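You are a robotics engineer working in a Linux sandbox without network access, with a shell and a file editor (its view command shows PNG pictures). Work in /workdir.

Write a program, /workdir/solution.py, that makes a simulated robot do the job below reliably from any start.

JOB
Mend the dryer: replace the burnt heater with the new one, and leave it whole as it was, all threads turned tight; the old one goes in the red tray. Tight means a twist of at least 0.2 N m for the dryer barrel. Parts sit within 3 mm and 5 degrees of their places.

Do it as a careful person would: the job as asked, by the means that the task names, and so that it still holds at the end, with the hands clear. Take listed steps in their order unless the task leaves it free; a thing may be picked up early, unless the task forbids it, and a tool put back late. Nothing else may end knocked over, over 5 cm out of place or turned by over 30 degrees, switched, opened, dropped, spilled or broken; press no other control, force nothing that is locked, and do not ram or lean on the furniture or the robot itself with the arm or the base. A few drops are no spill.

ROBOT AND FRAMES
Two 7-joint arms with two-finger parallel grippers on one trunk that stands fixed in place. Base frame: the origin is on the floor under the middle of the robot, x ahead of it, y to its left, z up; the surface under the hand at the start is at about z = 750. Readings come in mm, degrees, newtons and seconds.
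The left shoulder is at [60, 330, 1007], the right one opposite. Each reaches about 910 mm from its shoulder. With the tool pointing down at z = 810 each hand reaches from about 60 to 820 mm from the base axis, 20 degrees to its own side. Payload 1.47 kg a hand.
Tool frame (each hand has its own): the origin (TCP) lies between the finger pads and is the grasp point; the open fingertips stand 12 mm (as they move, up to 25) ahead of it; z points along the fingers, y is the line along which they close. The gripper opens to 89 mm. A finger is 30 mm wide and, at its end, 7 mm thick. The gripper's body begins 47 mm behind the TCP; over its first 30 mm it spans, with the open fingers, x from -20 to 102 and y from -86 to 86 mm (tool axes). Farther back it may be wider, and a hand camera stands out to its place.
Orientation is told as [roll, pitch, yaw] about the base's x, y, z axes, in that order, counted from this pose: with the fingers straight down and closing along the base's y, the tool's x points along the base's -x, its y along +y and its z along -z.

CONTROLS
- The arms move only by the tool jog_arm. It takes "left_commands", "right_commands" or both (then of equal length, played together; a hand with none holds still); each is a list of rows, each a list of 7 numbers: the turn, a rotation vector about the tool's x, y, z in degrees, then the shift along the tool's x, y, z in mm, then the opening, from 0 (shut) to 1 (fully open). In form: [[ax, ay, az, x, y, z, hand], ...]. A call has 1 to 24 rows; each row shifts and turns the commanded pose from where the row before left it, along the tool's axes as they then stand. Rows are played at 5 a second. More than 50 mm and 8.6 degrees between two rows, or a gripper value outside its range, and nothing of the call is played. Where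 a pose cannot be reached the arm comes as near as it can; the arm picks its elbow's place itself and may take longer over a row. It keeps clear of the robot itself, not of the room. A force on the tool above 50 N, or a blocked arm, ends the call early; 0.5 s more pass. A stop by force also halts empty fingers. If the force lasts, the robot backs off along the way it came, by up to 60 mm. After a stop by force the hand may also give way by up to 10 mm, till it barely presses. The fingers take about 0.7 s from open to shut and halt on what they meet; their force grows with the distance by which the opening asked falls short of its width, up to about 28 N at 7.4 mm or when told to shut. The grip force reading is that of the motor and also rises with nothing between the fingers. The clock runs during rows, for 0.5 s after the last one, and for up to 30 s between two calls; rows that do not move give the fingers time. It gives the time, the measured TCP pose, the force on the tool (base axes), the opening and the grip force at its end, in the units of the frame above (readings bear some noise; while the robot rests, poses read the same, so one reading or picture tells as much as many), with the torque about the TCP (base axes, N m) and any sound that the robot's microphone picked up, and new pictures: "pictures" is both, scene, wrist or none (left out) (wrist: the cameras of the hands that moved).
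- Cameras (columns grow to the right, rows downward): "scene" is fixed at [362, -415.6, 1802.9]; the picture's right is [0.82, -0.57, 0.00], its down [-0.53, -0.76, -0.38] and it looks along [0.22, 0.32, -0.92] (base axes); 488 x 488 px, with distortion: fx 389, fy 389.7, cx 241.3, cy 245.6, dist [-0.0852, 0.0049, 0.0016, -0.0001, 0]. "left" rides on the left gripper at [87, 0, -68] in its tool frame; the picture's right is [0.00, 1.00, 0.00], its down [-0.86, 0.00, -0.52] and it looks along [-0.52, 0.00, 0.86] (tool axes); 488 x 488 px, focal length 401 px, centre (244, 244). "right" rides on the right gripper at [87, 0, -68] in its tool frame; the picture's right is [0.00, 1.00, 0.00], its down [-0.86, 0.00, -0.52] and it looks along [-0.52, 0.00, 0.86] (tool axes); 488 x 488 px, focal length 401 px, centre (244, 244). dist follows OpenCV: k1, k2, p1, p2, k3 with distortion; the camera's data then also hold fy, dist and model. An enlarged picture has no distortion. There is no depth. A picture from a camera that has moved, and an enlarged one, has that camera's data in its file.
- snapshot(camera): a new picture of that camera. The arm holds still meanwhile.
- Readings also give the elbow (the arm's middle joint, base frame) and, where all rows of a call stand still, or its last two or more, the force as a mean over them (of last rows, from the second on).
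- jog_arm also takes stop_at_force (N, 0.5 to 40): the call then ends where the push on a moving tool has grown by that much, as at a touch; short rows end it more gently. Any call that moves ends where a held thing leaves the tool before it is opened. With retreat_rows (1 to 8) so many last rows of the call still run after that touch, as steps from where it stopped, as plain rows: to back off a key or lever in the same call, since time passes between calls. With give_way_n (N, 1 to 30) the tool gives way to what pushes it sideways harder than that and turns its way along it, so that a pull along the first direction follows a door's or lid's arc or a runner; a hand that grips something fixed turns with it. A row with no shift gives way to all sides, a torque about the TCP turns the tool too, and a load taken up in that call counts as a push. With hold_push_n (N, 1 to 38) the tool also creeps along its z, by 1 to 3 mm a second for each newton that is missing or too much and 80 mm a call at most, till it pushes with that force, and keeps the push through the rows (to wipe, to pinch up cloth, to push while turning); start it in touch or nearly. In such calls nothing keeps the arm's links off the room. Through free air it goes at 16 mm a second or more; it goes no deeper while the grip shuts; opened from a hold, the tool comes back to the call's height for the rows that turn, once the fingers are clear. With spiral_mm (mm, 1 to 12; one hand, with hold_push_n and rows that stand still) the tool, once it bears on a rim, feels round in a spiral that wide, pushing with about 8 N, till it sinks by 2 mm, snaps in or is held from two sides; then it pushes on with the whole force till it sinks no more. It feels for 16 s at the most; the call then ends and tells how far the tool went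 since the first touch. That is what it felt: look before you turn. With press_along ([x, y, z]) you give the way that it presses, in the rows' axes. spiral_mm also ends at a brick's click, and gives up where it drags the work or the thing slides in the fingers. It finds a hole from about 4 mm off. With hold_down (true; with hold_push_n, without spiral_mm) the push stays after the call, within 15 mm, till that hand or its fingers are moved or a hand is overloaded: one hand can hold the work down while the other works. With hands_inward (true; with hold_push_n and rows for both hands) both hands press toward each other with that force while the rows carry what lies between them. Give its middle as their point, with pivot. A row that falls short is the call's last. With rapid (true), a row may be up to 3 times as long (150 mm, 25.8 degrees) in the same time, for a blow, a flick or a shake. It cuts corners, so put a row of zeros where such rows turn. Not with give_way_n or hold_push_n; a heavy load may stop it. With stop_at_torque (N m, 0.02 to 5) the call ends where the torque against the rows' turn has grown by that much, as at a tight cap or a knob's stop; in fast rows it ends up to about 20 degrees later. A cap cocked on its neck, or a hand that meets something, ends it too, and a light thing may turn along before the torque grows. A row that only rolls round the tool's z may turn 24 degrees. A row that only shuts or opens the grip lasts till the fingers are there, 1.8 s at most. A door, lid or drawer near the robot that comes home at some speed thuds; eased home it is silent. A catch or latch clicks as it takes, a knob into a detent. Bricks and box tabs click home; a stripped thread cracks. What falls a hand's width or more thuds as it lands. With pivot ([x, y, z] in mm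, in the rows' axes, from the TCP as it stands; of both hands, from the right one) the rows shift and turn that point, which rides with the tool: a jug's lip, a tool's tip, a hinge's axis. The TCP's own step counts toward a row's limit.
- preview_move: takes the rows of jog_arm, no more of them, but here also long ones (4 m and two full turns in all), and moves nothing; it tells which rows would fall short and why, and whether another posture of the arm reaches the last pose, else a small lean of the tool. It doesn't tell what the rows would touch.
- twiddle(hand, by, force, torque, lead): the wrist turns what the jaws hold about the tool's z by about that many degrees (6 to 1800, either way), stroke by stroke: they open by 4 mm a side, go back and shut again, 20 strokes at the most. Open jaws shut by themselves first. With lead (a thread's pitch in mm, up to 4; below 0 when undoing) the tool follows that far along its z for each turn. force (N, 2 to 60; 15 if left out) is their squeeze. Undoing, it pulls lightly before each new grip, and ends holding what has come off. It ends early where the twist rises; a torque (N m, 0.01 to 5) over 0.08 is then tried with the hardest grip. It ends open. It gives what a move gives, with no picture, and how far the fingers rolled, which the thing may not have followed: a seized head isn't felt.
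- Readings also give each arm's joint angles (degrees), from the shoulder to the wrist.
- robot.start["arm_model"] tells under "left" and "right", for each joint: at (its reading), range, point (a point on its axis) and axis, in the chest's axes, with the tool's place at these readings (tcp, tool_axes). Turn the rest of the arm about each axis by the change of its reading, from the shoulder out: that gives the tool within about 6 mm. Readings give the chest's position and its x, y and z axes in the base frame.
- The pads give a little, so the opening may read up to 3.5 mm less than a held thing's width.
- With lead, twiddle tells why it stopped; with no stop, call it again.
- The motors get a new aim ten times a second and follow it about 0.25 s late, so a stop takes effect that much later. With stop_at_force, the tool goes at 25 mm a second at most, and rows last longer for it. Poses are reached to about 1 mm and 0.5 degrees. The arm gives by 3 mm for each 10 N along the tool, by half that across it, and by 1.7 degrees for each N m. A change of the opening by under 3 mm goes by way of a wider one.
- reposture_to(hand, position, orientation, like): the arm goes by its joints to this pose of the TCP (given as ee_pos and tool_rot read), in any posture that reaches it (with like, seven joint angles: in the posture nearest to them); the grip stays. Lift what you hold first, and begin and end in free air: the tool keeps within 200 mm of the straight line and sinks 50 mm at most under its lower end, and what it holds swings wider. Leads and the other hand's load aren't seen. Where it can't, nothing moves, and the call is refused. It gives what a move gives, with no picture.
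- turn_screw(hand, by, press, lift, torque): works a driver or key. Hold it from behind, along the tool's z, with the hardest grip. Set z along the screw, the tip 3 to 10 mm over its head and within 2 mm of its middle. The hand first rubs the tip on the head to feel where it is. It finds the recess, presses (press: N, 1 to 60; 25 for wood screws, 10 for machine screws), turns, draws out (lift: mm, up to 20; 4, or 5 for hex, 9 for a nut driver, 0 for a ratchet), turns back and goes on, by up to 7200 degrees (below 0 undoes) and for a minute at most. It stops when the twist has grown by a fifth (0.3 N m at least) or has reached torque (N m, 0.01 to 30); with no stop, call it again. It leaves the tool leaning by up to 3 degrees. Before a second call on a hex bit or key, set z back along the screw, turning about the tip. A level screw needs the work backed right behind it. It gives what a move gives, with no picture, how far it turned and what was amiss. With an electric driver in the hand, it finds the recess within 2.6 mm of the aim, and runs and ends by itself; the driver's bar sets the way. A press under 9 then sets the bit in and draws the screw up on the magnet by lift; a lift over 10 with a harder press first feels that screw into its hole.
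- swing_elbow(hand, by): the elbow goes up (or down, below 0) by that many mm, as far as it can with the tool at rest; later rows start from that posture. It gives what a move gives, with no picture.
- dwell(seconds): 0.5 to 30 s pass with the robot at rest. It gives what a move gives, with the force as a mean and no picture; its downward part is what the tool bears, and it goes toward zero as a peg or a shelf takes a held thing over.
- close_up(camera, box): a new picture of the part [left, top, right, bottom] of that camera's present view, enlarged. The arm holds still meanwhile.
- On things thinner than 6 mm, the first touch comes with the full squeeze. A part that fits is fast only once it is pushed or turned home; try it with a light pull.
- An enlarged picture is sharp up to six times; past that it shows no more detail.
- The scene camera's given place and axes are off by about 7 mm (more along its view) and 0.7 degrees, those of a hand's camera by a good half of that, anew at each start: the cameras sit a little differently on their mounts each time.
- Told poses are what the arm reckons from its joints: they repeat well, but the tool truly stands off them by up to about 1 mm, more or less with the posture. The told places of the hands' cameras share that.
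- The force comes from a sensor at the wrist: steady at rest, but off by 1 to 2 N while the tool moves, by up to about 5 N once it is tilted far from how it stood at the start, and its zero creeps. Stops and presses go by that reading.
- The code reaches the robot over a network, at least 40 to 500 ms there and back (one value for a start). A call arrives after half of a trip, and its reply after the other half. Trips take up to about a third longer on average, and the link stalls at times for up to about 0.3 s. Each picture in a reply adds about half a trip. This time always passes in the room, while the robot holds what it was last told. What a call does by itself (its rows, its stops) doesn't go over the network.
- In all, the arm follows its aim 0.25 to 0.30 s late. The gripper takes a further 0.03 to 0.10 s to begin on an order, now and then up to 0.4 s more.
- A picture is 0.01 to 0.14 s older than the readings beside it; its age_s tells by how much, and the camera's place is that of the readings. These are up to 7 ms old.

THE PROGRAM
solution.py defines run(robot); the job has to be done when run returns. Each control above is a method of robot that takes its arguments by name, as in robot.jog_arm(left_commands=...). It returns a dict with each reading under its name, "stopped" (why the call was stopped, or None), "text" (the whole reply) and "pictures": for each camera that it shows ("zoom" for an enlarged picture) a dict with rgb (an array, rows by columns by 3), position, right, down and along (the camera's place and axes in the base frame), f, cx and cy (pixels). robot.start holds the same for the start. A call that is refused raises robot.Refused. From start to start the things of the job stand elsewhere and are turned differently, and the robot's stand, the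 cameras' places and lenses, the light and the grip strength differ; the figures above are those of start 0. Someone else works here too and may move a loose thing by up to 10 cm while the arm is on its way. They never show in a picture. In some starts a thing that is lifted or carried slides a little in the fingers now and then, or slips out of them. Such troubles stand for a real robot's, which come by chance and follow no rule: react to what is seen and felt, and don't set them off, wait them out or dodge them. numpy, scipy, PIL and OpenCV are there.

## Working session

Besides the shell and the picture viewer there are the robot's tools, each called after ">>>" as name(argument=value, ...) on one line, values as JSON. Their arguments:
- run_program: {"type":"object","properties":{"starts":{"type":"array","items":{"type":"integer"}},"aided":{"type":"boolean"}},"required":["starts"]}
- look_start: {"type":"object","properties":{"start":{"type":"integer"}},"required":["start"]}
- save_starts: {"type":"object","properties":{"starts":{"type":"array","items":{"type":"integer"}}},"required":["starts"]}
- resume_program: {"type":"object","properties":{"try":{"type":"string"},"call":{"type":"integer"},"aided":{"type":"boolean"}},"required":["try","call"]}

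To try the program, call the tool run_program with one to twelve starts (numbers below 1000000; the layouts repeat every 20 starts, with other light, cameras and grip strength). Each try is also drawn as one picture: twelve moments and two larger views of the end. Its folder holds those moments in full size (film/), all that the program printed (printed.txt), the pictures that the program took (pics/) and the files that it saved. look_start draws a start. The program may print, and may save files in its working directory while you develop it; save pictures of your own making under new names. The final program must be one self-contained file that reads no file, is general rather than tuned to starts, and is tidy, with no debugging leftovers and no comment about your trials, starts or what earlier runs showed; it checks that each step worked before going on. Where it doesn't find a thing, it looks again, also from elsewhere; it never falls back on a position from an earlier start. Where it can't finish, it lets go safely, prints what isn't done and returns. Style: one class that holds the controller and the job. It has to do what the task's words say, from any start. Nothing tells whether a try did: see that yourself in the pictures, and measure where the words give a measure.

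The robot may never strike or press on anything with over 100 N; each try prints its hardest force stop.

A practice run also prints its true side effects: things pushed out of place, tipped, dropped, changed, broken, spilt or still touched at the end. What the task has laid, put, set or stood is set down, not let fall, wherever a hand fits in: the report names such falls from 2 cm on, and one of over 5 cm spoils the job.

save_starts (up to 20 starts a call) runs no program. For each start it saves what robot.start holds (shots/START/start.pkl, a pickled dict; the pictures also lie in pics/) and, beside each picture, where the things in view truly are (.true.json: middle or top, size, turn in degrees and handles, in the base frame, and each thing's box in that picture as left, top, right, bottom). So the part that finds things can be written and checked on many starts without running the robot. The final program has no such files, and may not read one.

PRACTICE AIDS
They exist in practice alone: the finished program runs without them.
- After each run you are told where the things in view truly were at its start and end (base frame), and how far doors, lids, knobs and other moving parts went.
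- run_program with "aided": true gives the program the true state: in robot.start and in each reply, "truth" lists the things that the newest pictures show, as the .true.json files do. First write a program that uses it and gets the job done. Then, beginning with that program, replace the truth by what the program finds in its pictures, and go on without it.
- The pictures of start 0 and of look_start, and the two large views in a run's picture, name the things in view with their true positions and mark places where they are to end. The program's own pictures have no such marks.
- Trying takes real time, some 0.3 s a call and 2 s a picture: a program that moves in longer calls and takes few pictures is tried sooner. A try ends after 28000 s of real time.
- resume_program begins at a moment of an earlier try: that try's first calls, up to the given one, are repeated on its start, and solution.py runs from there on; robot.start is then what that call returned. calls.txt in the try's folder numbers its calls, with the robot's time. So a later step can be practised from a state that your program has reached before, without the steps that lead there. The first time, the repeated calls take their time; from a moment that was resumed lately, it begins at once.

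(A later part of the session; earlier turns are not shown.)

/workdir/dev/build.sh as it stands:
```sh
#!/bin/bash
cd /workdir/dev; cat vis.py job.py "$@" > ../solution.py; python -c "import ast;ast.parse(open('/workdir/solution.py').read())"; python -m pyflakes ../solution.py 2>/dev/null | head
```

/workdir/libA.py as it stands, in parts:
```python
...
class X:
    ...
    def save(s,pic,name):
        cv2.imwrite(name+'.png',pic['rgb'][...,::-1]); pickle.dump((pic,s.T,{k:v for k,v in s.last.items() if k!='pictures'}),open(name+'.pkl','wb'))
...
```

>>> run_program(starts=[200,201,202,203,204,205,206,207,208,209])

```text
start 200: the program ran to its end; ended at 611 s after 321 calls; force stops 0; side effects: none; picture: runs/027_start200/film.png
truly, at the start (base frame, mm): new heater middle [507.0, 184.0, 779.0], turned -28.0 degrees; front grille middle [480.0, 15.0, 874.0], turned -90.0 degrees; dryer barrel middle [480.0, 15.0, 849.0], turned -90.0 degrees; dryer nozzle middle [480.0, 15.0, 903.0], turned -90.0 degrees; red tray top [551.0, -240.0, 754.0], turned -97.0 degrees; red tray middle [551.0, -240.0, 765.0], turned -97.0 degrees; spare dryer body middle [480.0, -44.0, 793.0], turned -90.0 degrees; heater board middle [552.0, 245.0, 754.0], turned -99.0 degrees; dryer jig middle [480.0, -30.0, 775.0], turned -90.0 degrees; spray bottle middle [715.0, -36.0, 853.0], turned -165.0 degrees; middle desk drawer middle [520.0, -202.0, 628.0], slid to 0.0 (shut 0.0, open 350.0)
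truly, at the end (base frame, mm): new heater middle [481.0, 15.0, 838.0], turned -31.0 degrees; front grille middle [481.0, 16.0, 874.0], turned -91.0 degrees; dryer barrel middle [481.0, 15.0, 849.0], turned -91.0 degrees; dryer nozzle middle [481.0, 15.0, 903.0], turned -91.0 degrees; burnt heater middle [552.0, -240.0, 778.0], turned -114.0 degrees; red tray top [551.0, -240.0, 754.0], turned -97.0 degrees; red tray middle [551.0, -240.0, 765.0], turned -97.0 degrees; heater board middle [552.0, 245.0, 754.0], turned -99.0 degrees; mug middle [660.0, -495.0, 792.0], turned -125.0 degrees; coaster middle [430.0, -670.0, 753.0], turned -78.0 degrees; teaspoon middle [555.0, -700.0, 757.0], turned 98.0 degrees
truly, parts that move: middle desk drawer slides from 0 (shut) to 350 (open) mm: 0 at the start, 0 to 0 on the way, 0 at the end; spray trigger turns from 0 (shut) to 20 (open) degrees: -0 at the start, -0 to -0 on the way, -0 at the end; kettle switch turns from 0 (shut) to 14 (open) degrees: 0 at the start, 0 to 0 on the way, 0 at the end; left desk drawer slides from 0 (shut) to 350 (open) mm: 0 at the start, 0 to 0 on the way, 0 at the end; kettle lid turns from 0 (shut) to 80 (open) degrees: -0 at the start, -0 to -0 on the way, -0 at the end
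The dryer is mended, and its barrel is tightened with 0.99 N m.

start 201: the program ran to its end; ended at 551 s after 307 calls; force stops 0; side effects: none; picture: runs/027_start201/film.png
truly, at the start (base frame, mm): new heater middle [571.0, 146.0, 782.0], turned 157.0 degrees; front grille middle [480.0, -85.0, 874.0], turned -90.0 degrees; dryer barrel middle [480.0, -85.0, 849.0], turned -90.0 degrees; dryer nozzle middle [480.0, -85.0, 903.0], turned -90.0 degrees; burnt heater middle [480.0, -85.0, 838.0], turned -90.0 degrees; red tray top [548.0, -334.0, 754.0], turned -81.0 degrees; spare dryer body middle [480.0, -144.0, 793.0], turned -90.0 degrees; heater board middle [518.0, 120.0, 754.0], turned -104.0 degrees; dryer jig middle [480.0, -130.0, 775.0], turned -90.0 degrees; red tray middle [548.0, -334.0, 765.0], turned -81.0 degrees
truly, at the end (base frame, mm): new heater middle [481.0, -85.0, 838.0], turned -151.0 degrees; front grille middle [481.0, -85.0, 874.0], turned -91.0 degrees; dryer barrel middle [481.0, -84.0, 849.0], turned -91.0 degrees; dryer nozzle middle [481.0, -84.0, 903.0], turned -91.0 degrees; burnt heater middle [547.0, -335.0, 778.0], turned 120.0 degrees; red tray top [549.0, -334.0, 754.0], turned -81.0 degrees; red tray middle [549.0, -334.0, 765.0], turned -81.0 degrees; mug middle [660.0, -595.0, 792.0], turned -125.0 degrees; spare dryer body middle [480.0, -143.0, 793.0], turned -91.0 degrees; dryer jig middle [480.0, -130.0, 775.0], turned -90.0 degrees
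truly, parts that move: spray trigger turns from 0 (shut) to 20 (open) degrees: -0 at the start, -0 to -0 on the way, -0 at the end; kettle switch turns from 0 (shut) to 14 (open) degrees: 0 at the start, 0 to 0 on the way, 0 at the end; middle desk drawer slides from 0 (shut) to 350 (open) mm: 0 at the start, 0 to 0 on the way, 0 at the end; left desk drawer slides from 0 (shut) to 350 (open) mm: 0 at the start, 0 to 0 on the way, 0 at the end; kettle lid turns from 0 (shut) to 80 (open) degrees: -0 at the start, -0 to -0 on the way, -0 at the end
The dryer is mended, and its barrel is tightened with 0.59 N m.

start 202: the program ran to its end; ended at 559 s after 302 calls; force stops 0; side effects: none; picture: runs/027_start202/film.png
truly, at the start (base frame, mm): new heater middle [418.0, 86.0, 774.0], turned 86.0 degrees; front grille middle [480.0, -35.0, 874.0], turned -90.0 degrees; dryer barrel middle [480.0, -35.0, 849.0], turned -90.0 degrees; dryer nozzle middle [480.0, -35.0, 903.0], turned -90.0 degrees; red tray top [551.0, -298.0, 754.0], turned -86.0 degrees; spare dryer body middle [480.0, -94.0, 793.0], turned -90.0 degrees; dryer jig middle [480.0, -80.0, 775.0], turned -90.0 degrees; red tray middle [551.0, -298.0, 765.0], turned -86.0 degrees; heater board middle [530.0, 191.0, 754.0], turned -74.0 degrees; spray trigger middle [736.0, -80.0, 917.0], turned to -0.0 degrees (shut 0.0, open 20.0); spray bottle middle [715.0, -86.0, 853.0], turned -165.0 degrees
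truly, at the end (base frame, mm): new heater middle [481.0, -36.0, 838.0], turned 87.0 degrees; front grille middle [481.0, -36.0, 874.0], turned -91.0 degrees; dryer barrel middle [481.0, -35.0, 849.0], turned -92.0 degrees; dryer nozzle middle [481.0, -36.0, 903.0], turned -92.0 degrees; burnt heater middle [551.0, -299.0, 778.0], turned -108.0 degrees; red tray top [551.0, -298.0, 754.0], turned -86.0 degrees; red tray middle [551.0, -298.0, 765.0], turned -86.0 degrees; mug middle [660.0, -545.0, 792.0], turned -125.0 degrees; heater board middle [530.0, 191.0, 754.0], turned -74.0 degrees; coaster middle [430.0, -720.0, 753.0], turned -78.0 degrees
truly, parts that move: spray trigger turns from 0 (shut) to 20 (open) degrees: -0 at the start, -0 to -0 on the way, -0 at the end; kettle switch turns from 0 (shut) to 14 (open) degrees: 0 at the start, 0 to 0 on the way, 0 at the end; middle desk drawer slides from 0 (shut) to 350 (open) mm: 0 at the start, 0 to 0 on the way, 0 at the end; left desk drawer slides from 0 (shut) to 350 (open) mm: 0 at the start, 0 to 0 on the way, 0 at the end
The dryer is mended, and its barrel is tightened with 1.04 N m.

start 203: the program ran to its end; ended at 584 s after 319 calls; force stops 0; side effects: none; picture: runs/027_start203/film.png
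truly, at the start (base frame, mm): new heater middle [686.0, 120.0, 774.0], turned 115.0 degrees; front grille middle [580.0, -35.0, 874.0], turned -90.0 degrees; dryer barrel middle [580.0, -35.0, 849.0], turned -90.0 degrees; dryer nozzle middle [580.0, -35.0, 903.0], turned -90.0 degrees; red tray top [652.0, -310.0, 754.0], turned -91.0 degrees; spare dryer body middle [580.0, -94.0, 793.0], turned -90.0 degrees
truly, at the end (base frame, mm): new heater middle [581.0, -35.0, 838.0], turned 89.0 degrees; front grille middle [580.0, -35.0, 874.0], turned -89.0 degrees; dryer barrel middle [581.0, -36.0, 849.0], turned -91.0 degrees; dryer nozzle middle [581.0, -36.0, 903.0], turned -91.0 degrees; burnt heater middle [652.0, -311.0, 778.0], turned -54.0 degrees; red tray top [652.0, -310.0, 754.0], turned -91.0 degrees; red tray middle [652.0, -310.0, 765.0], turned -91.0 degrees
truly, parts that move: spray trigger turns from 0 (shut) to 20 (open) degrees: -0 at the start, -0 to -0 on the way, -0 at the end; kettle switch turns from 0 (shut) to 14 (open) degrees: 0 at the start, 0 to 0 on the way, 0 at the end; middle desk drawer slides from 0 (shut) to 350 (open) mm: 0 at the start, 0 to 0 on the way, 0 at the end; kettle lid turns from 0 (shut) to 80 (open) degrees: -0 at the start, -0 to -0 on the way, -0 at the end; top pedestal drawer slides from 0 (shut) to 350 (open) mm: 0 at the start, 0 to 0 on the way, 0 at the end; left desk drawer slides from 0 (shut) to 350 (open) mm: 0 at the start, 0 to 0 on the way, 0 at the end
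The dryer is mended, and its barrel is tightened with 1.07 N m.

start 204: the program ran to its end; ended at 559 s after 298 calls; force stops 0; side effects: none; picture: runs/027_start204/film.png
truly, at the start (base frame, mm): new heater middle [479.0, 238.0, 782.0], turned 174.0 degrees; front grille middle [430.0, -35.0, 874.0], turned -90.0 degrees; dryer barrel middle [430.0, -35.0, 849.0], turned -90.0 degrees; dryer nozzle middle [430.0, -35.0, 903.0], turned -90.0 degrees; burnt heater middle [430.0, -35.0, 838.0], turned -90.0 degrees; red tray top [501.0, -287.0, 754.0], turned -87.0 degrees; spare dryer body middle [430.0, -94.0, 793.0], turned -90.0 degrees; dryer jig middle [430.0, -80.0, 775.0], turned -90.0 degrees; heater board middle [518.0, 241.0, 754.0], turned -84.0 degrees
truly, at the end (base frame, mm): new heater middle [431.0, -35.0, 838.0], turned 149.0 degrees; front grille middle [432.0, -35.0, 874.0], turned -92.0 degrees; dryer barrel middle [431.0, -35.0, 849.0], turned -86.0 degrees; dryer nozzle middle [431.0, -35.0, 903.0], turned -86.0 degrees; burnt heater middle [501.0, -286.0, 778.0], turned 115.0 degrees; red tray top [501.0, -287.0, 754.0], turned -87.0 degrees; red tray middle [501.0, -287.0, 765.0], turned -87.0 degrees; mug middle [610.0, -545.0, 792.0], turned -125.0 degrees; heater board middle [518.0, 241.0, 754.0], turned -84.0 degrees; coaster middle [380.0, -720.0, 753.0], turned -78.0 degrees
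truly, parts that move: kettle switch turns from 0 (shut) to 14 (open) degrees: 0 at the start, 0 to 0 on the way, 0 at the end; kettle lid turns from 0 (shut) to 80 (open) degrees: -0 at the start, -0 to -0 on the way, -0 at the end; spray trigger turns from 0 (shut) to 20 (open) degrees: -0 at the start, -0 to -0 on the way, -0 at the end; middle desk drawer slides from 0 (shut) to 350 (open) mm: 0 at the start, 0 to 0 on the way, 0 at the end; left desk drawer slides from 0 (shut) to 350 (open) mm: 0 at the start, 0 to 0 on the way, 0 at the end; top pedestal drawer slides from 0 (shut) to 350 (open) mm: 0 at the start, 0 to 0 on the way, 0 at the end
The dryer is mended, and its barrel is tightened with 0.78 N m.

start 205: the program ran to its end; ended at 710 s after 347 calls; force stops 0; side effects: none; picture: runs/027_start205/film.png
truly, at the start (base frame, mm): new heater middle [573.0, 175.0, 774.0], turned 142.0 degrees; front grille middle [630.0, 15.0, 874.0], turned -90.0 degrees; dryer barrel middle [630.0, 15.0, 849.0], turned -90.0 degrees; dryer nozzle middle [630.0, 15.0, 903.0], turned -90.0 degrees; red tray top [716.0, -241.0, 754.0], turned -96.0 degrees; spare dryer body middle [630.0, -44.0, 793.0], turned -90.0 degrees; dryer jig middle [630.0, -30.0, 775.0], turned -90.0 degrees
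truly, at the end (base frame, mm): new heater middle [631.0, 16.0, 838.0], turned 91.0 degrees; front grille middle [631.0, 16.0, 874.0], turned -89.0 degrees; dryer barrel middle [631.0, 15.0, 849.0], turned -91.0 degrees; dryer nozzle middle [631.0, 15.0, 903.0], turned -91.0 degrees; burnt heater middle [731.0, -217.0, 778.0], turned -117.0 degrees; red tray top [716.0, -241.0, 754.0], turned -96.0 degrees
truly, parts that move: kettle switch turns from 0 (shut) to 14 (open) degrees: 0 at the start, 0 to 0 on the way, 0 at the end; middle desk drawer slides from 0 (shut) to 350 (open) mm: 0 at the start, 0 to 0 on the way, 0 at the end; left desk drawer slides from 0 (shut) to 350 (open) mm: 0 at the start, 0 to 0 on the way, 0 at the end; top pedestal drawer slides from 0 (shut) to 350 (open) mm: 0 at the start, 0 to 0 on the way, 0 at the end
The dryer is mended, and its barrel is tightened with 0.83 N m.

start 206: the program ran to its end; ended at 605 s after 315 calls; force stops 0; side effects: none; picture: runs/027_start206/film.png
truly, at the start (base frame, mm): new heater middle [587.0, 245.0, 782.0], turned -76.0 degrees; front grille middle [480.0, 65.0, 874.0], turned -90.0 degrees; dryer barrel middle [480.0, 65.0, 849.0], turned -90.0 degrees; dryer nozzle middle [480.0, 65.0, 903.0], turned -90.0 degrees; red tray top [549.0, -198.0, 754.0], turned -97.0 degrees; spare dryer body middle [480.0, 6.0, 793.0], turned -90.0 degrees; red tray middle [549.0, -198.0, 765.0], turned -97.0 degrees; dryer jig middle [480.0, 20.0, 775.0], turned -90.0 degrees; heater board middle [545.0, 262.0, 754.0], turned -85.0 degrees
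truly, at the end (base frame, mm): new heater middle [481.0, 64.0, 838.0], turned -91.0 degrees; front grille middle [481.0, 64.0, 874.0], turned -90.0 degrees; dryer barrel middle [481.0, 64.0, 849.0], turned -88.0 degrees; dryer nozzle middle [481.0, 64.0, 903.0], turned -88.0 degrees; burnt heater middle [550.0, -198.0, 778.0], turned -114.0 degrees; red tray top [549.0, -198.0, 754.0], turned -97.0 degrees; coaster middle [430.0, -620.0, 753.0], turned -78.0 degrees; heater board middle [545.0, 262.0, 754.0], turned -85.0 degrees; mug middle [660.0, -445.0, 792.0], turned -125.0 degrees; teaspoon middle [555.0, -650.0, 757.0], turned 98.0 degrees; red tray middle [549.0, -198.0, 765.0], turned -97.0 degrees; teaspoon middle [600.0, -645.0, 757.0], turned 94.0 degrees; remote power button middle [441.0, -733.0, 769.0], slid to -0.0 (shut 0.0, open 2.0)
truly, parts that move: spray trigger turns from 0 (shut) to 20 (open) degrees: -0 at the start, -0 to -0 on the way, -0 at the end; kettle switch turns from 0 (shut) to 14 (open) degrees: 0 at the start, 0 to 0 on the way, 0 at the end; middle desk drawer slides from 0 (shut) to 350 (open) mm: 0 at the start, 0 to 0 on the way, 0 at the end; kettle lid turns from 0 (shut) to 80 (open) degrees: -0 at the start, -0 to -0 on the way, -0 at the end; left desk drawer slides from 0 (shut) to 350 (open) mm: 0 at the start, 0 to 0 on the way, 0 at the end; top pedestal drawer slides from 0 (shut) to 350 (open) mm: 0 at the start, 0 to 0 on the way, 0 at the end; remote power button slides from 0 (shut) to 2 (open) mm: -0 at the start, -0 to -0 on the way, -0 at the end
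The dryer is mended, and its barrel is tightened with 0.71 N m.

start 207: the program ran to its end; ended at 742 s after 445 calls; force stops 0; side effects: none; picture: runs/027_start207/film.png
truly, at the start (base frame, mm): new heater middle [493.0, 106.0, 774.0], turned -173.0 degrees; front grille middle [530.0, -35.0, 874.0], turned -90.0 degrees; dryer barrel middle [530.0, -35.0, 849.0], turned -90.0 degrees; dryer nozzle middle [530.0, -35.0, 903.0], turned -90.0 degrees; burnt heater middle [530.0, -35.0, 838.0], turned -90.0 degrees; red tray top [586.0, -286.0, 754.0], turned -88.0 degrees; red tray middle [586.0, -286.0, 765.0], turned -88.0 degrees; spare dryer body middle [530.0, -94.0, 793.0], turned -90.0 degrees; dryer jig middle [530.0, -80.0, 775.0], turned -90.0 degrees
truly, at the end (base frame, mm): new heater middle [531.0, -36.0, 838.0], turned 151.0 degrees; front grille middle [531.0, -37.0, 874.0], turned -90.0 degrees; dryer barrel middle [531.0, -36.0, 849.0], turned -91.0 degrees; dryer nozzle middle [531.0, -36.0, 903.0], turned -91.0 degrees; burnt heater middle [586.0, -288.0, 778.0], turned 115.0 degrees; red tray top [586.0, -286.0, 754.0], turned -88.0 degrees; red tray middle [586.0, -286.0, 765.0], turned -88.0 degrees; heater board middle [603.0, 243.0, 754.0], turned -68.0 degrees; mug middle [710.0, -545.0, 792.0], turned -125.0 degrees
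truly, parts that move: spray trigger turns from 0 (shut) to 20 (open) degrees: -0 at the start, -0 to -0 on the way, -0 at the end; kettle switch turns from 0 (shut) to 14 (open) degrees: 0 at the start, 0 to 0 on the way, 0 at the end; middle desk drawer slides from 0 (shut) to 350 (open) mm: 0 at the start, 0 to 0 on the way, 0 at the end; left desk drawer slides from 0 (shut) to 350 (open) mm: 0 at the start, 0 to 0 on the way, 0 at the end; top pedestal drawer slides from 0 (shut) to 350 (open) mm: 0 at the start, 0 to 0 on the way, 0 at the end
The dryer is mended, and its barrel is tightened with 0.45 N m.

start 208: the program ran to its end; ended at 685 s after 314 calls; force stops 0; side effects: none; picture: runs/027_start208/film.png
truly, at the start (base frame, mm): new heater middle [479.0, 73.0, 778.0], turned 87.0 degrees; front grille middle [480.0, -85.0, 874.0], turned -90.0 degrees; dryer barrel middle [480.0, -85.0, 849.0], turned -90.0 degrees; dryer nozzle middle [480.0, -85.0, 903.0], turned -90.0 degrees; burnt heater middle [480.0, -85.0, 838.0], turned -90.0 degrees; red tray top [545.0, -346.0, 754.0], turned -96.0 degrees; spare dryer body middle [480.0, -144.0, 793.0], turned -90.0 degrees; heater board middle [542.0, 150.0, 754.0], turned -73.0 degrees; dryer jig middle [480.0, -130.0, 775.0], turned -90.0 degrees; red tray middle [545.0, -346.0, 765.0], turned -96.0 degrees; spray trigger middle [736.0, -130.0, 917.0], turned to -0.0 degrees (shut 0.0, open 20.0)
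truly, at the end (base frame, mm): new heater middle [480.0, -85.0, 838.0], turned 149.0 degrees; front grille middle [481.0, -85.0, 874.0], turned -91.0 degrees; dryer barrel middle [480.0, -85.0, 849.0], turned -91.0 degrees; dryer nozzle middle [480.0, -85.0, 903.0], turned -91.0 degrees; burnt heater middle [545.0, -346.0, 778.0], turned -50.0 degrees; red tray top [545.0, -346.0, 754.0], turned -96.0 degrees; red tray middle [545.0, -346.0, 765.0], turned -96.0 degrees; mug middle [660.0, -595.0, 792.0], turned -125.0 degrees; spare dryer body middle [480.0, -143.0, 793.0], turned -91.0 degrees; dryer jig middle [480.0, -130.0, 775.0], turned -90.0 degrees
truly, parts that move: spray trigger turns from 0 (shut) to 20 (open) degrees: -0 at the start, -0 to -0 on the way, -0 at the end; kettle switch turns from 0 (shut) to 14 (open) degrees: 0 at the start, 0 to 0 on the way, 0 at the end; middle desk drawer slides from 0 (shut) to 350 (open) mm: 0 at the start, 0 to 0 on the way, 0 at the end; left desk drawer slides from 0 (shut) to 350 (open) mm: 0 at the start, 0 to 0 on the way, 0 at the end; kettle lid turns from 0 (shut) to 80 (open) degrees: -0 at the start, -0 to -0 on the way, -0 at the end
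The dryer is mended, and its barrel is tightened with 0.47 N m.

start 209: the program ran to its end; ended at 564 s after 302 calls; force stops 0; side effects: none; picture: runs/027_start209/film.png
truly, at the start (base frame, mm): new heater middle [522.0, 155.0, 774.0], turned 50.0 degrees; front grille middle [580.0, 15.0, 874.0], turned -90.0 degrees; dryer barrel middle [580.0, 15.0, 849.0], turned -90.0 degrees; dryer nozzle middle [580.0, 15.0, 903.0], turned -90.0 degrees; burnt heater middle [580.0, 15.0, 838.0], turned -90.0 degrees; red tray top [654.0, -242.0, 754.0], turned -75.0 degrees; spare dryer body middle [580.0, -44.0, 793.0], turned -90.0 degrees; red tray middle [654.0, -242.0, 765.0], turned -75.0 degrees; dryer jig middle [580.0, -30.0, 775.0], turned -90.0 degrees; heater board middle [566.0, 273.0, 754.0], turned -91.0 degrees
truly, at the end (base frame, mm): new heater middle [581.0, 15.0, 838.0], turned 89.0 degrees; front grille middle [582.0, 15.0, 874.0], turned -90.0 degrees; dryer barrel middle [581.0, 15.0, 849.0], turned -88.0 degrees; dryer nozzle middle [581.0, 15.0, 903.0], turned -88.0 degrees; burnt heater middle [654.0, -242.0, 778.0], turned -104.0 degrees; red tray top [654.0, -242.0, 754.0], turned -75.0 degrees; heater board middle [566.0, 273.0, 754.0], turned -91.0 degrees; coaster middle [530.0, -670.0, 753.0], turned -78.0 degrees
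truly, parts that move: spray trigger turns from 0 (shut) to 20 (open) degrees: -0 at the start, -0 to -0 on the way, -0 at the end; kettle switch turns from 0 (shut) to 14 (open) degrees: 0 at the start, 0 to 0 on the way, 0 at the end; middle desk drawer slides from 0 (shut) to 350 (open) mm: 0 at the start, 0 to 0 on the way, 0 at the end; left desk drawer slides from 0 (shut) to 350 (open) mm: 0 at the start, 0 to 0 on the way, 0 at the end
The dryer is mended, and its barrel is tightened with 0.79 N m.
```

View /workdir/runs/027_start205/film.png

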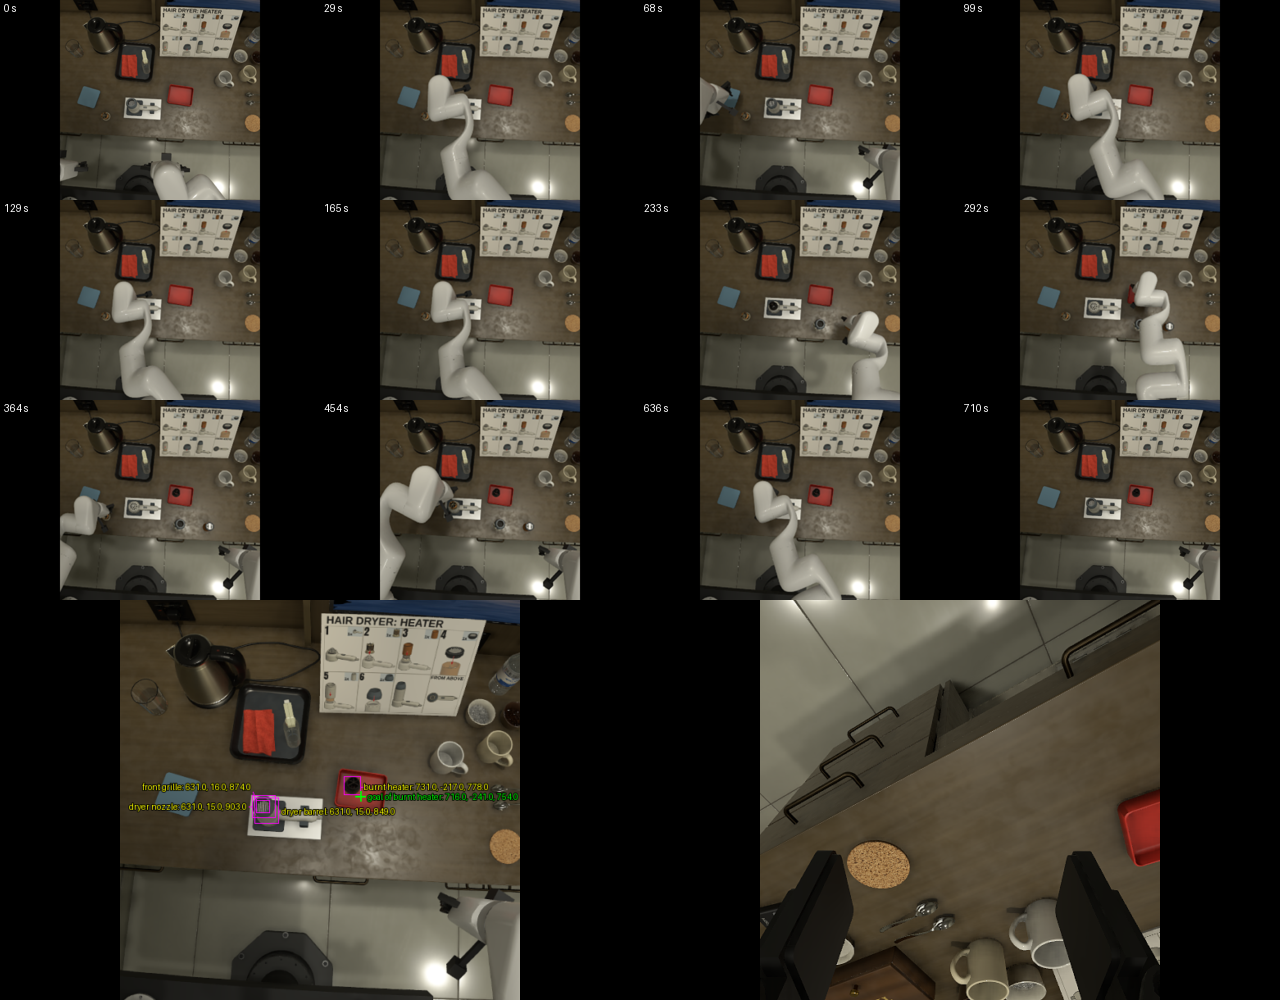

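View /workdir/runs/027_start207/film.png

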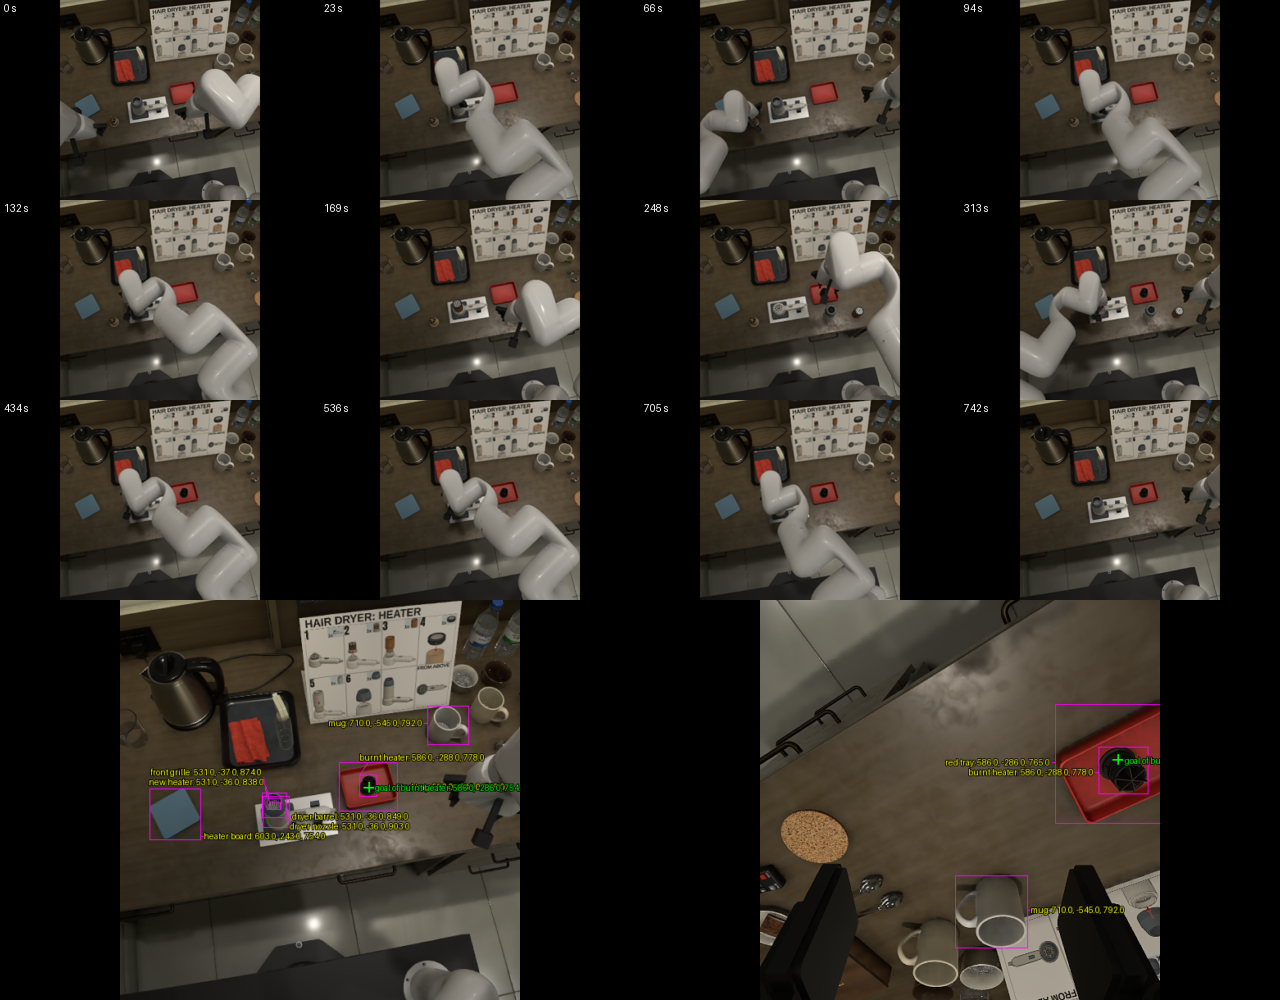

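```bash
cd /workdir/runs; for s in 205 207; do echo $s; awk '{printf "%s%s", (substr($4,1,1)=="c"?" ["$1"@"int($2)"]":""), substr($4,1,1)}' 027_start$s/calls.txt; echo; ls 027_start$s/pics | grep -c png; done
```

```text
205
rrj [4@10]c [5@12]cj [7@16]cj [9@19]cjj [12@24]cjj [15@29]cjj [18@40]crj [21@48]cj [23@52]cjj [26@56]cjj [29@61]cjj [32@70]c [33@71]c [34@74]c [35@76]cj [37@83]cjrj [41@94]cj [43@99]cdjjjjjj [51@118]cjjjjjjjjjjjjjjjjjjjjjjjjdj [78@177]cj [80@183]cjjd [84@192]cjjjj [89@202]cj [91@207]cjjjjj [97@218]cjj [100@223]cj [102@227]cjj [105@235]cjjd [109@243]cjjjj [114@254]cj [116@258]cjjjjjj [123@271]cjj [126@276]cj [128@281]cjjd [132@289]cjjjj [137@300]cj [139@304]cj [141@310]c [142@311]c [143@313]c [144@315]cj [146@323]cjrj [150@335]cj [152@340]cjj [155@346]cjj [158@353]cjj [161@364]cjjjj [166@375]cjj [169@380]cj [171@385]cjj [174@390]cjjjdjd [181@401]cjdjdjdjjjd [192@417]cjdjjjjd [200@429]cjdjjjd [207@441]cjjjj [212@450]cjrj [216@462]cj [218@468]cjjjj [223@479]cjj [226@484]cjj [229@491]cjj [232@497]cjjdjjd [239@511]cjjjj [244@520]cj [246@522]cj [248@527]cjjjjjj [255@539]cjj [258@545]cj [260@551]cjjjj [265@560]cjdjjd [271@575]cjdjdjdjjjjjd [284@595]cdjjdjjjjjjdjjjjjjdjjjjjjdjjjjjjjdjdjdjdjdjdjdjdjdjdjdjdjjjj [344@702]crjr
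76
207
rrj [4@7]c [5@10]cj [7@13]cj [9@15]cjj [12@19]cjj [15@23]cjj [18@31]crj [21@37]cj [23@40]cjj [26@44]cjj [29@47]cjj [32@56]c [33@56]c [34@58]c [35@60]cj [37@66]cjrj [41@75]cj [43@79]cdjjjjj [50@95]cjjjjjjjjjjjjjjjjjjjjjjjjdj [77@146]cj [79@152]cjjd [83@160]cjjjj [88@169]cj [90@173]cjjjj [95@180]cjj [98@185]cj [100@187]cjj [103@194]cjjd [107@201]cjjjj [112@210]cj [114@214]cjjjj [119@222]cjj [122@227]cj [124@233]cjjd [128@239]cjjjj [133@249]cj [135@253]cjrj [139@264]cj [141@268]cjj [144@273]cjj [147@279]cjj [150@289]cjjjj [155@297]cjj [158@302]cj [160@306]cjj [163@310]cjjdjd [169@319]cjjjj [174@327]cjrj [178@336]cj [180@341]cjjjj [185@350]cjj [188@353]cjj [191@361]cjj [194@366]cjjjdjjd [202@379]cjjjj [207@386]cj [209@387]cj [211@391]cjjjjjj [218@402]cjj [221@406]cj [223@411]cjj [226@417]cjjdjjd [233@431]cjdjjjd [240@439]cjdjjjd [247@447]cjdjjjjjd [256@458]cjdjjjjjd [265@468]cjdjjjjjd [274@479]cjdjjjd [281@487]cjdjjjjjd [290@497]cjdjjjd [297@505]cjdjjjjjd [306@516]cjdjjjd [313@524]cjdjjjd [320@532]cjdjjjjrj [329@546]cjjjdjjjrj [339@572]cjjjj [344@580]cjjjjjjj [352@591]cj [354@596]cjjjjjj [361@607]cjj [364@612]cjj [367@619]cjj [370@625]cjdjjd [376@637]cjdjdjjjjd [386@650]cdjjdjjjjjjdjjjjjjdjjjjjjdjjjjjjjdjdjdjdjdjdjdjdjdjdjjjj [442@737]crjr
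89
```

```bash
cd /workdir/runs; ls 027_start205/pics | grep png | tr '\n' ' '; echo; ls 027_start207/pics | grep png | tr '\n' ' '; cat 027_start205/pics/$(ls 027_start205/pics | grep json | sed -n 40p)
```

```text
000_left.png 000_right.png 000_scene.png 005_zoom.png 006_zoom.png 009_zoom.png 011_zoom.png 015_zoom.png 019_zoom.png 023_zoom.png 028_zoom.png 030_zoom.png 034_zoom.png 038_zoom.png 042_zoom.png 043_zoom.png 044_zoom.png 046_zoom.png 049_zoom.png 054_zoom.png 057_zoom.png 067_zoom.png 101_zoom.png 103_zoom.png 108_zoom.png 114_zoom.png 117_zoom.png 123_zoom.png 127_zoom.png 129_zoom.png 133_zoom.png 137_zoom.png 143_zoom.png 145_zoom.png 153_zoom.png 157_zoom.png 159_zoom.png 163_zoom.png 169_zoom.png 171_zoom.png 174_zoom.png 175_zoom.png 176_zoom.png 177_zoom.png 179_zoom.png 184_zoom.png 186_zoom.png 190_zoom.png 193_zoom.png 197_zoom.png 202_zoom.png 205_zoom.png 208_zoom.png 211_zoom.png 218_zoom.png 230_zoom.png 239_zoom.png 246_zoom.png 251_zoom.png 256_zoom.png 258_zoom.png 264_zoom.png 267_zoom.png 270_zoom.png 273_zoom.png 281_zoom.png 286_zoom.png 288_zoom.png 290_zoom.png 298_zoom.png 301_zoom.png 303_zoom.png 308_zoom.png 315_zoom.png 328_zoom.png 391_zoom.png 
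000_left.png 000_right.png 000_scene.png 005_zoom.png 006_zoom.png 009_zoom.png 011_zoom.png 015_zoom.png 018_zoom.png 023_zoom.png 027_zoom.png 029_zoom.png 033_zoom.png 036_zoom.png 040_zoom.png 041_zoom.png 042_zoom.png 043_zoom.png 047_zoom.png 052_zoom.png 055_zoom.png 064_zoom.png 098_zoom.png 101_zoom.png 106_zoom.png 112_zoom.png 114_zoom.png 120_zoom.png 123_zoom.png 125_zoom.png 129_zoom.png 133_zoom.png 139_zoom.png 141_zoom.png 147_zoom.png 150_zoom.png 153_zoom.png 157_zoom.png 163_zoom.png 165_zoom.png 170_zoom.png 172_zoom.png 175_zoom.png 179_zoom.png 182_zoom.png 188_zoom.png 191_zoom.png 193_zoom.png 196_zoom.png 203_zoom.png 208_zoom.png 213_zoom.png 215_zoom.png 221_zoom.png 224_zoom.png 227_zoom.png 230_zoom.png 239_zoom.png 244_zoom.png 247_zoom.png 249_zoom.png 256_zoom.png 259_zoom.png 262_zoom.png 265_zoom.png 272_zoom.png 280_zoom.png 287_zoom.png 297_zoom.png 306_zoom.png 315_zoom.png 323_zoom.png 332_zoom.png 339_zoom.png 349_zoom.png 356_zoom.png 363_zoom.png 373_zoom.png 384_zoom.png 389_zoom.png 397_zoom.png 400_zoom.png 407_zoom.png 410_zoom.png 413_zoom.png 416_zoom.png 423_zoom.png 433_zoom.png 491_zoom.png {"position": [639.7, -196.9, 914.5], "right": [0.502, 0.8649, 0.0], "down": [0.7406, -0.4298, 0.5165], "along": [0.4467, -0.2592, -0.8563], "f": 714.9, "cx": 258.2, "cy": 224.4, "age_s": 0.041}
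```

```bash
cd /workdir/runs; python - <<'E'
from PIL import Image, ImageDraw
def sheet(items,out,s=320,cols=4):
    im=Image.new('RGB',(s*cols,s*((len(items)+cols-1)//cols)))
    for k,(d,n) in enumerate(items):
        p=Image.open(f'{d}/pics/{n:03d}_zoom.png').resize((s,s)); ImageDraw.Draw(p).text((4,4),f'{d[-3:]}:{n}',fill='yellow'); im.paste(p,(s*(k%cols),s*(k//cols)))
    im.save(out)
a='027_start205'; b='027_start207'
sheet([(a,n) for n in (157,159,163,169,171,174,175,179)]+[(b,n) for n in (262,265,272,280,306,363,373,423)],'/workdir/v.png')
E
cd /workdir/dev; ./build.sh hook.py
```

```text
(no output)
```

View /workdir/v.png

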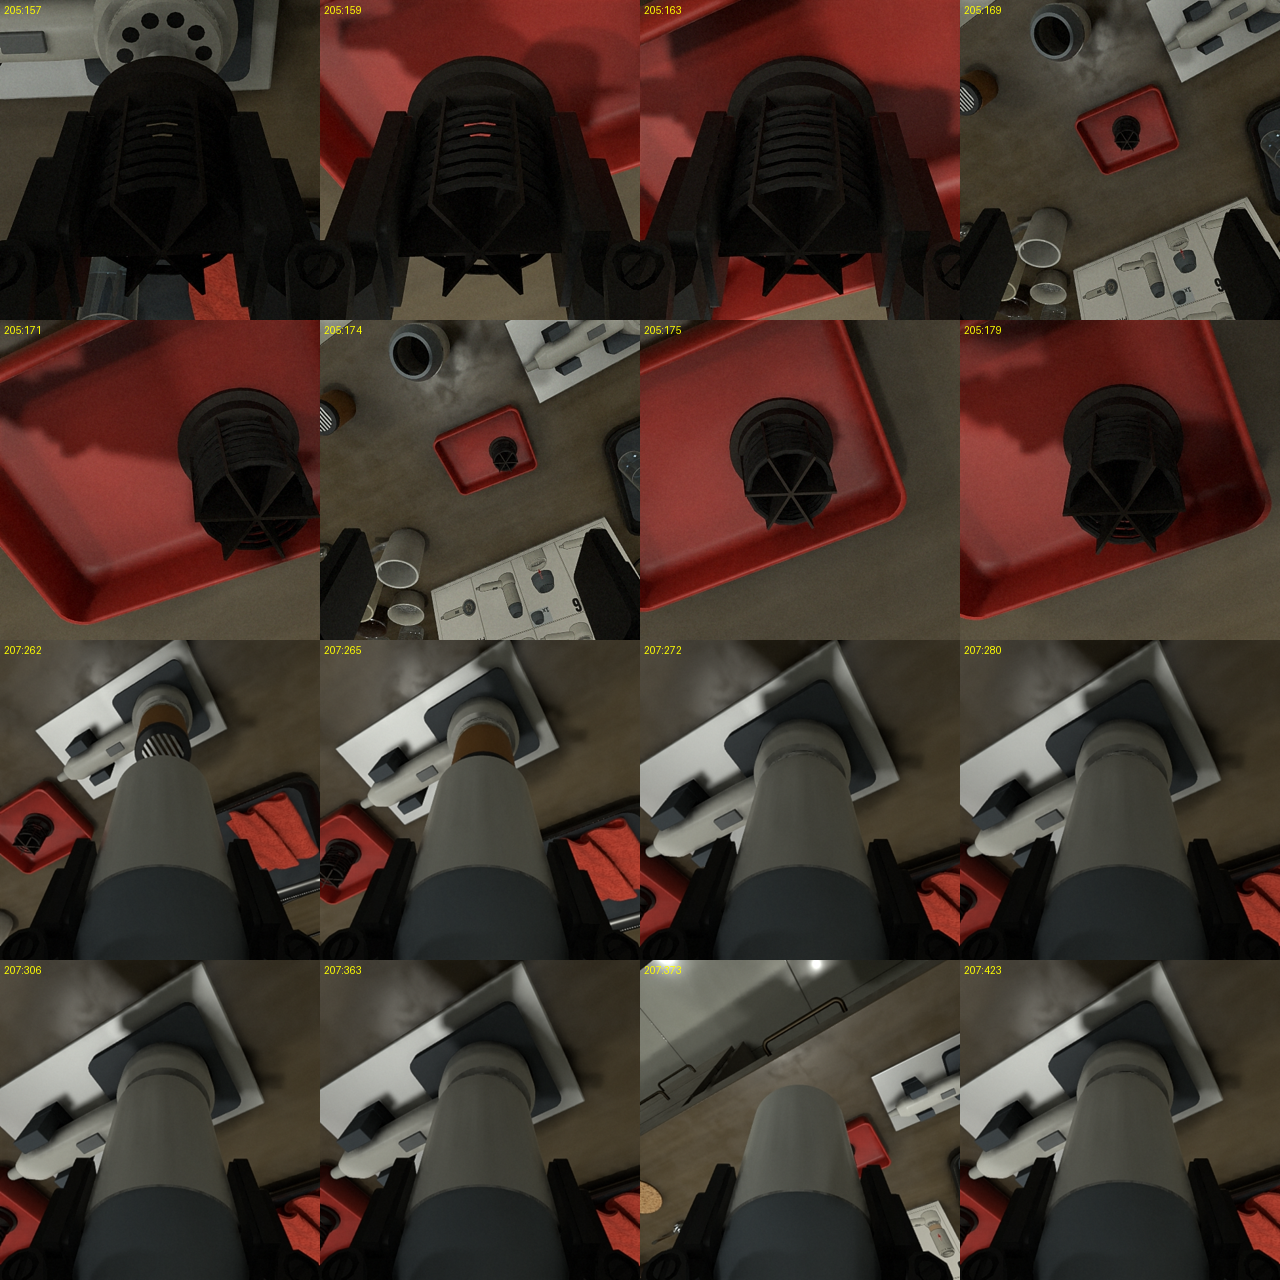

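>>> run_program(starts=[207], aided=true)

```text
start 207: the program ran to its end; ended at 532 s after 300 calls; force stops 0; side effects: none; picture: runs/028_start207/film.png
truly, at the start (base frame, mm): new heater middle [493.0, 106.0, 774.0], turned -173.0 degrees; front grille middle [530.0, -35.0, 874.0], turned -90.0 degrees; dryer barrel middle [530.0, -35.0, 849.0], turned -90.0 degrees; dryer nozzle middle [530.0, -35.0, 903.0], turned -90.0 degrees; burnt heater middle [530.0, -35.0, 838.0], turned -90.0 degrees; red tray top [586.0, -286.0, 754.0], turned -88.0 degrees; red tray middle [586.0, -286.0, 765.0], turned -88.0 degrees; spare dryer body middle [530.0, -94.0, 793.0], turned -90.0 degrees; dryer jig middle [530.0, -80.0, 775.0], turned -90.0 degrees
truly, at the end (base frame, mm): new heater middle [531.0, -35.0, 838.0], turned -152.0 degrees; front grille middle [531.0, -35.0, 874.0], turned -91.0 degrees; dryer barrel middle [531.0, -35.0, 849.0], turned -91.0 degrees; dryer nozzle middle [531.0, -35.0, 903.0], turned -91.0 degrees; burnt heater middle [585.0, -288.0, 778.0], turned 115.0 degrees; red tray top [586.0, -286.0, 754.0], turned -88.0 degrees; red tray middle [586.0, -286.0, 765.0], turned -88.0 degrees; heater board middle [603.0, 243.0, 754.0], turned -68.0 degrees; mug middle [710.0, -545.0, 792.0], turned -125.0 degrees
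truly, parts that move: spray trigger turns from 0 (shut) to 20 (open) degrees: -0 at the start, -0 to -0 on the way, -0 at the end; kettle switch turns from 0 (shut) to 14 (open) degrees: 0 at the start, 0 to 0 on the way, 0 at the end; middle desk drawer slides from 0 (shut) to 350 (open) mm: 0 at the start, 0 to 0 on the way, 0 at the end; left desk drawer slides from 0 (shut) to 350 (open) mm: 0 at the start, 0 to 0 on the way, 0 at the end; top pedestal drawer slides from 0 (shut) to 350 (open) mm: 0 at the start, 0 to 0 on the way, 0 at the end
The dryer is mended, and its barrel is tightened with 0.67 N m.
```

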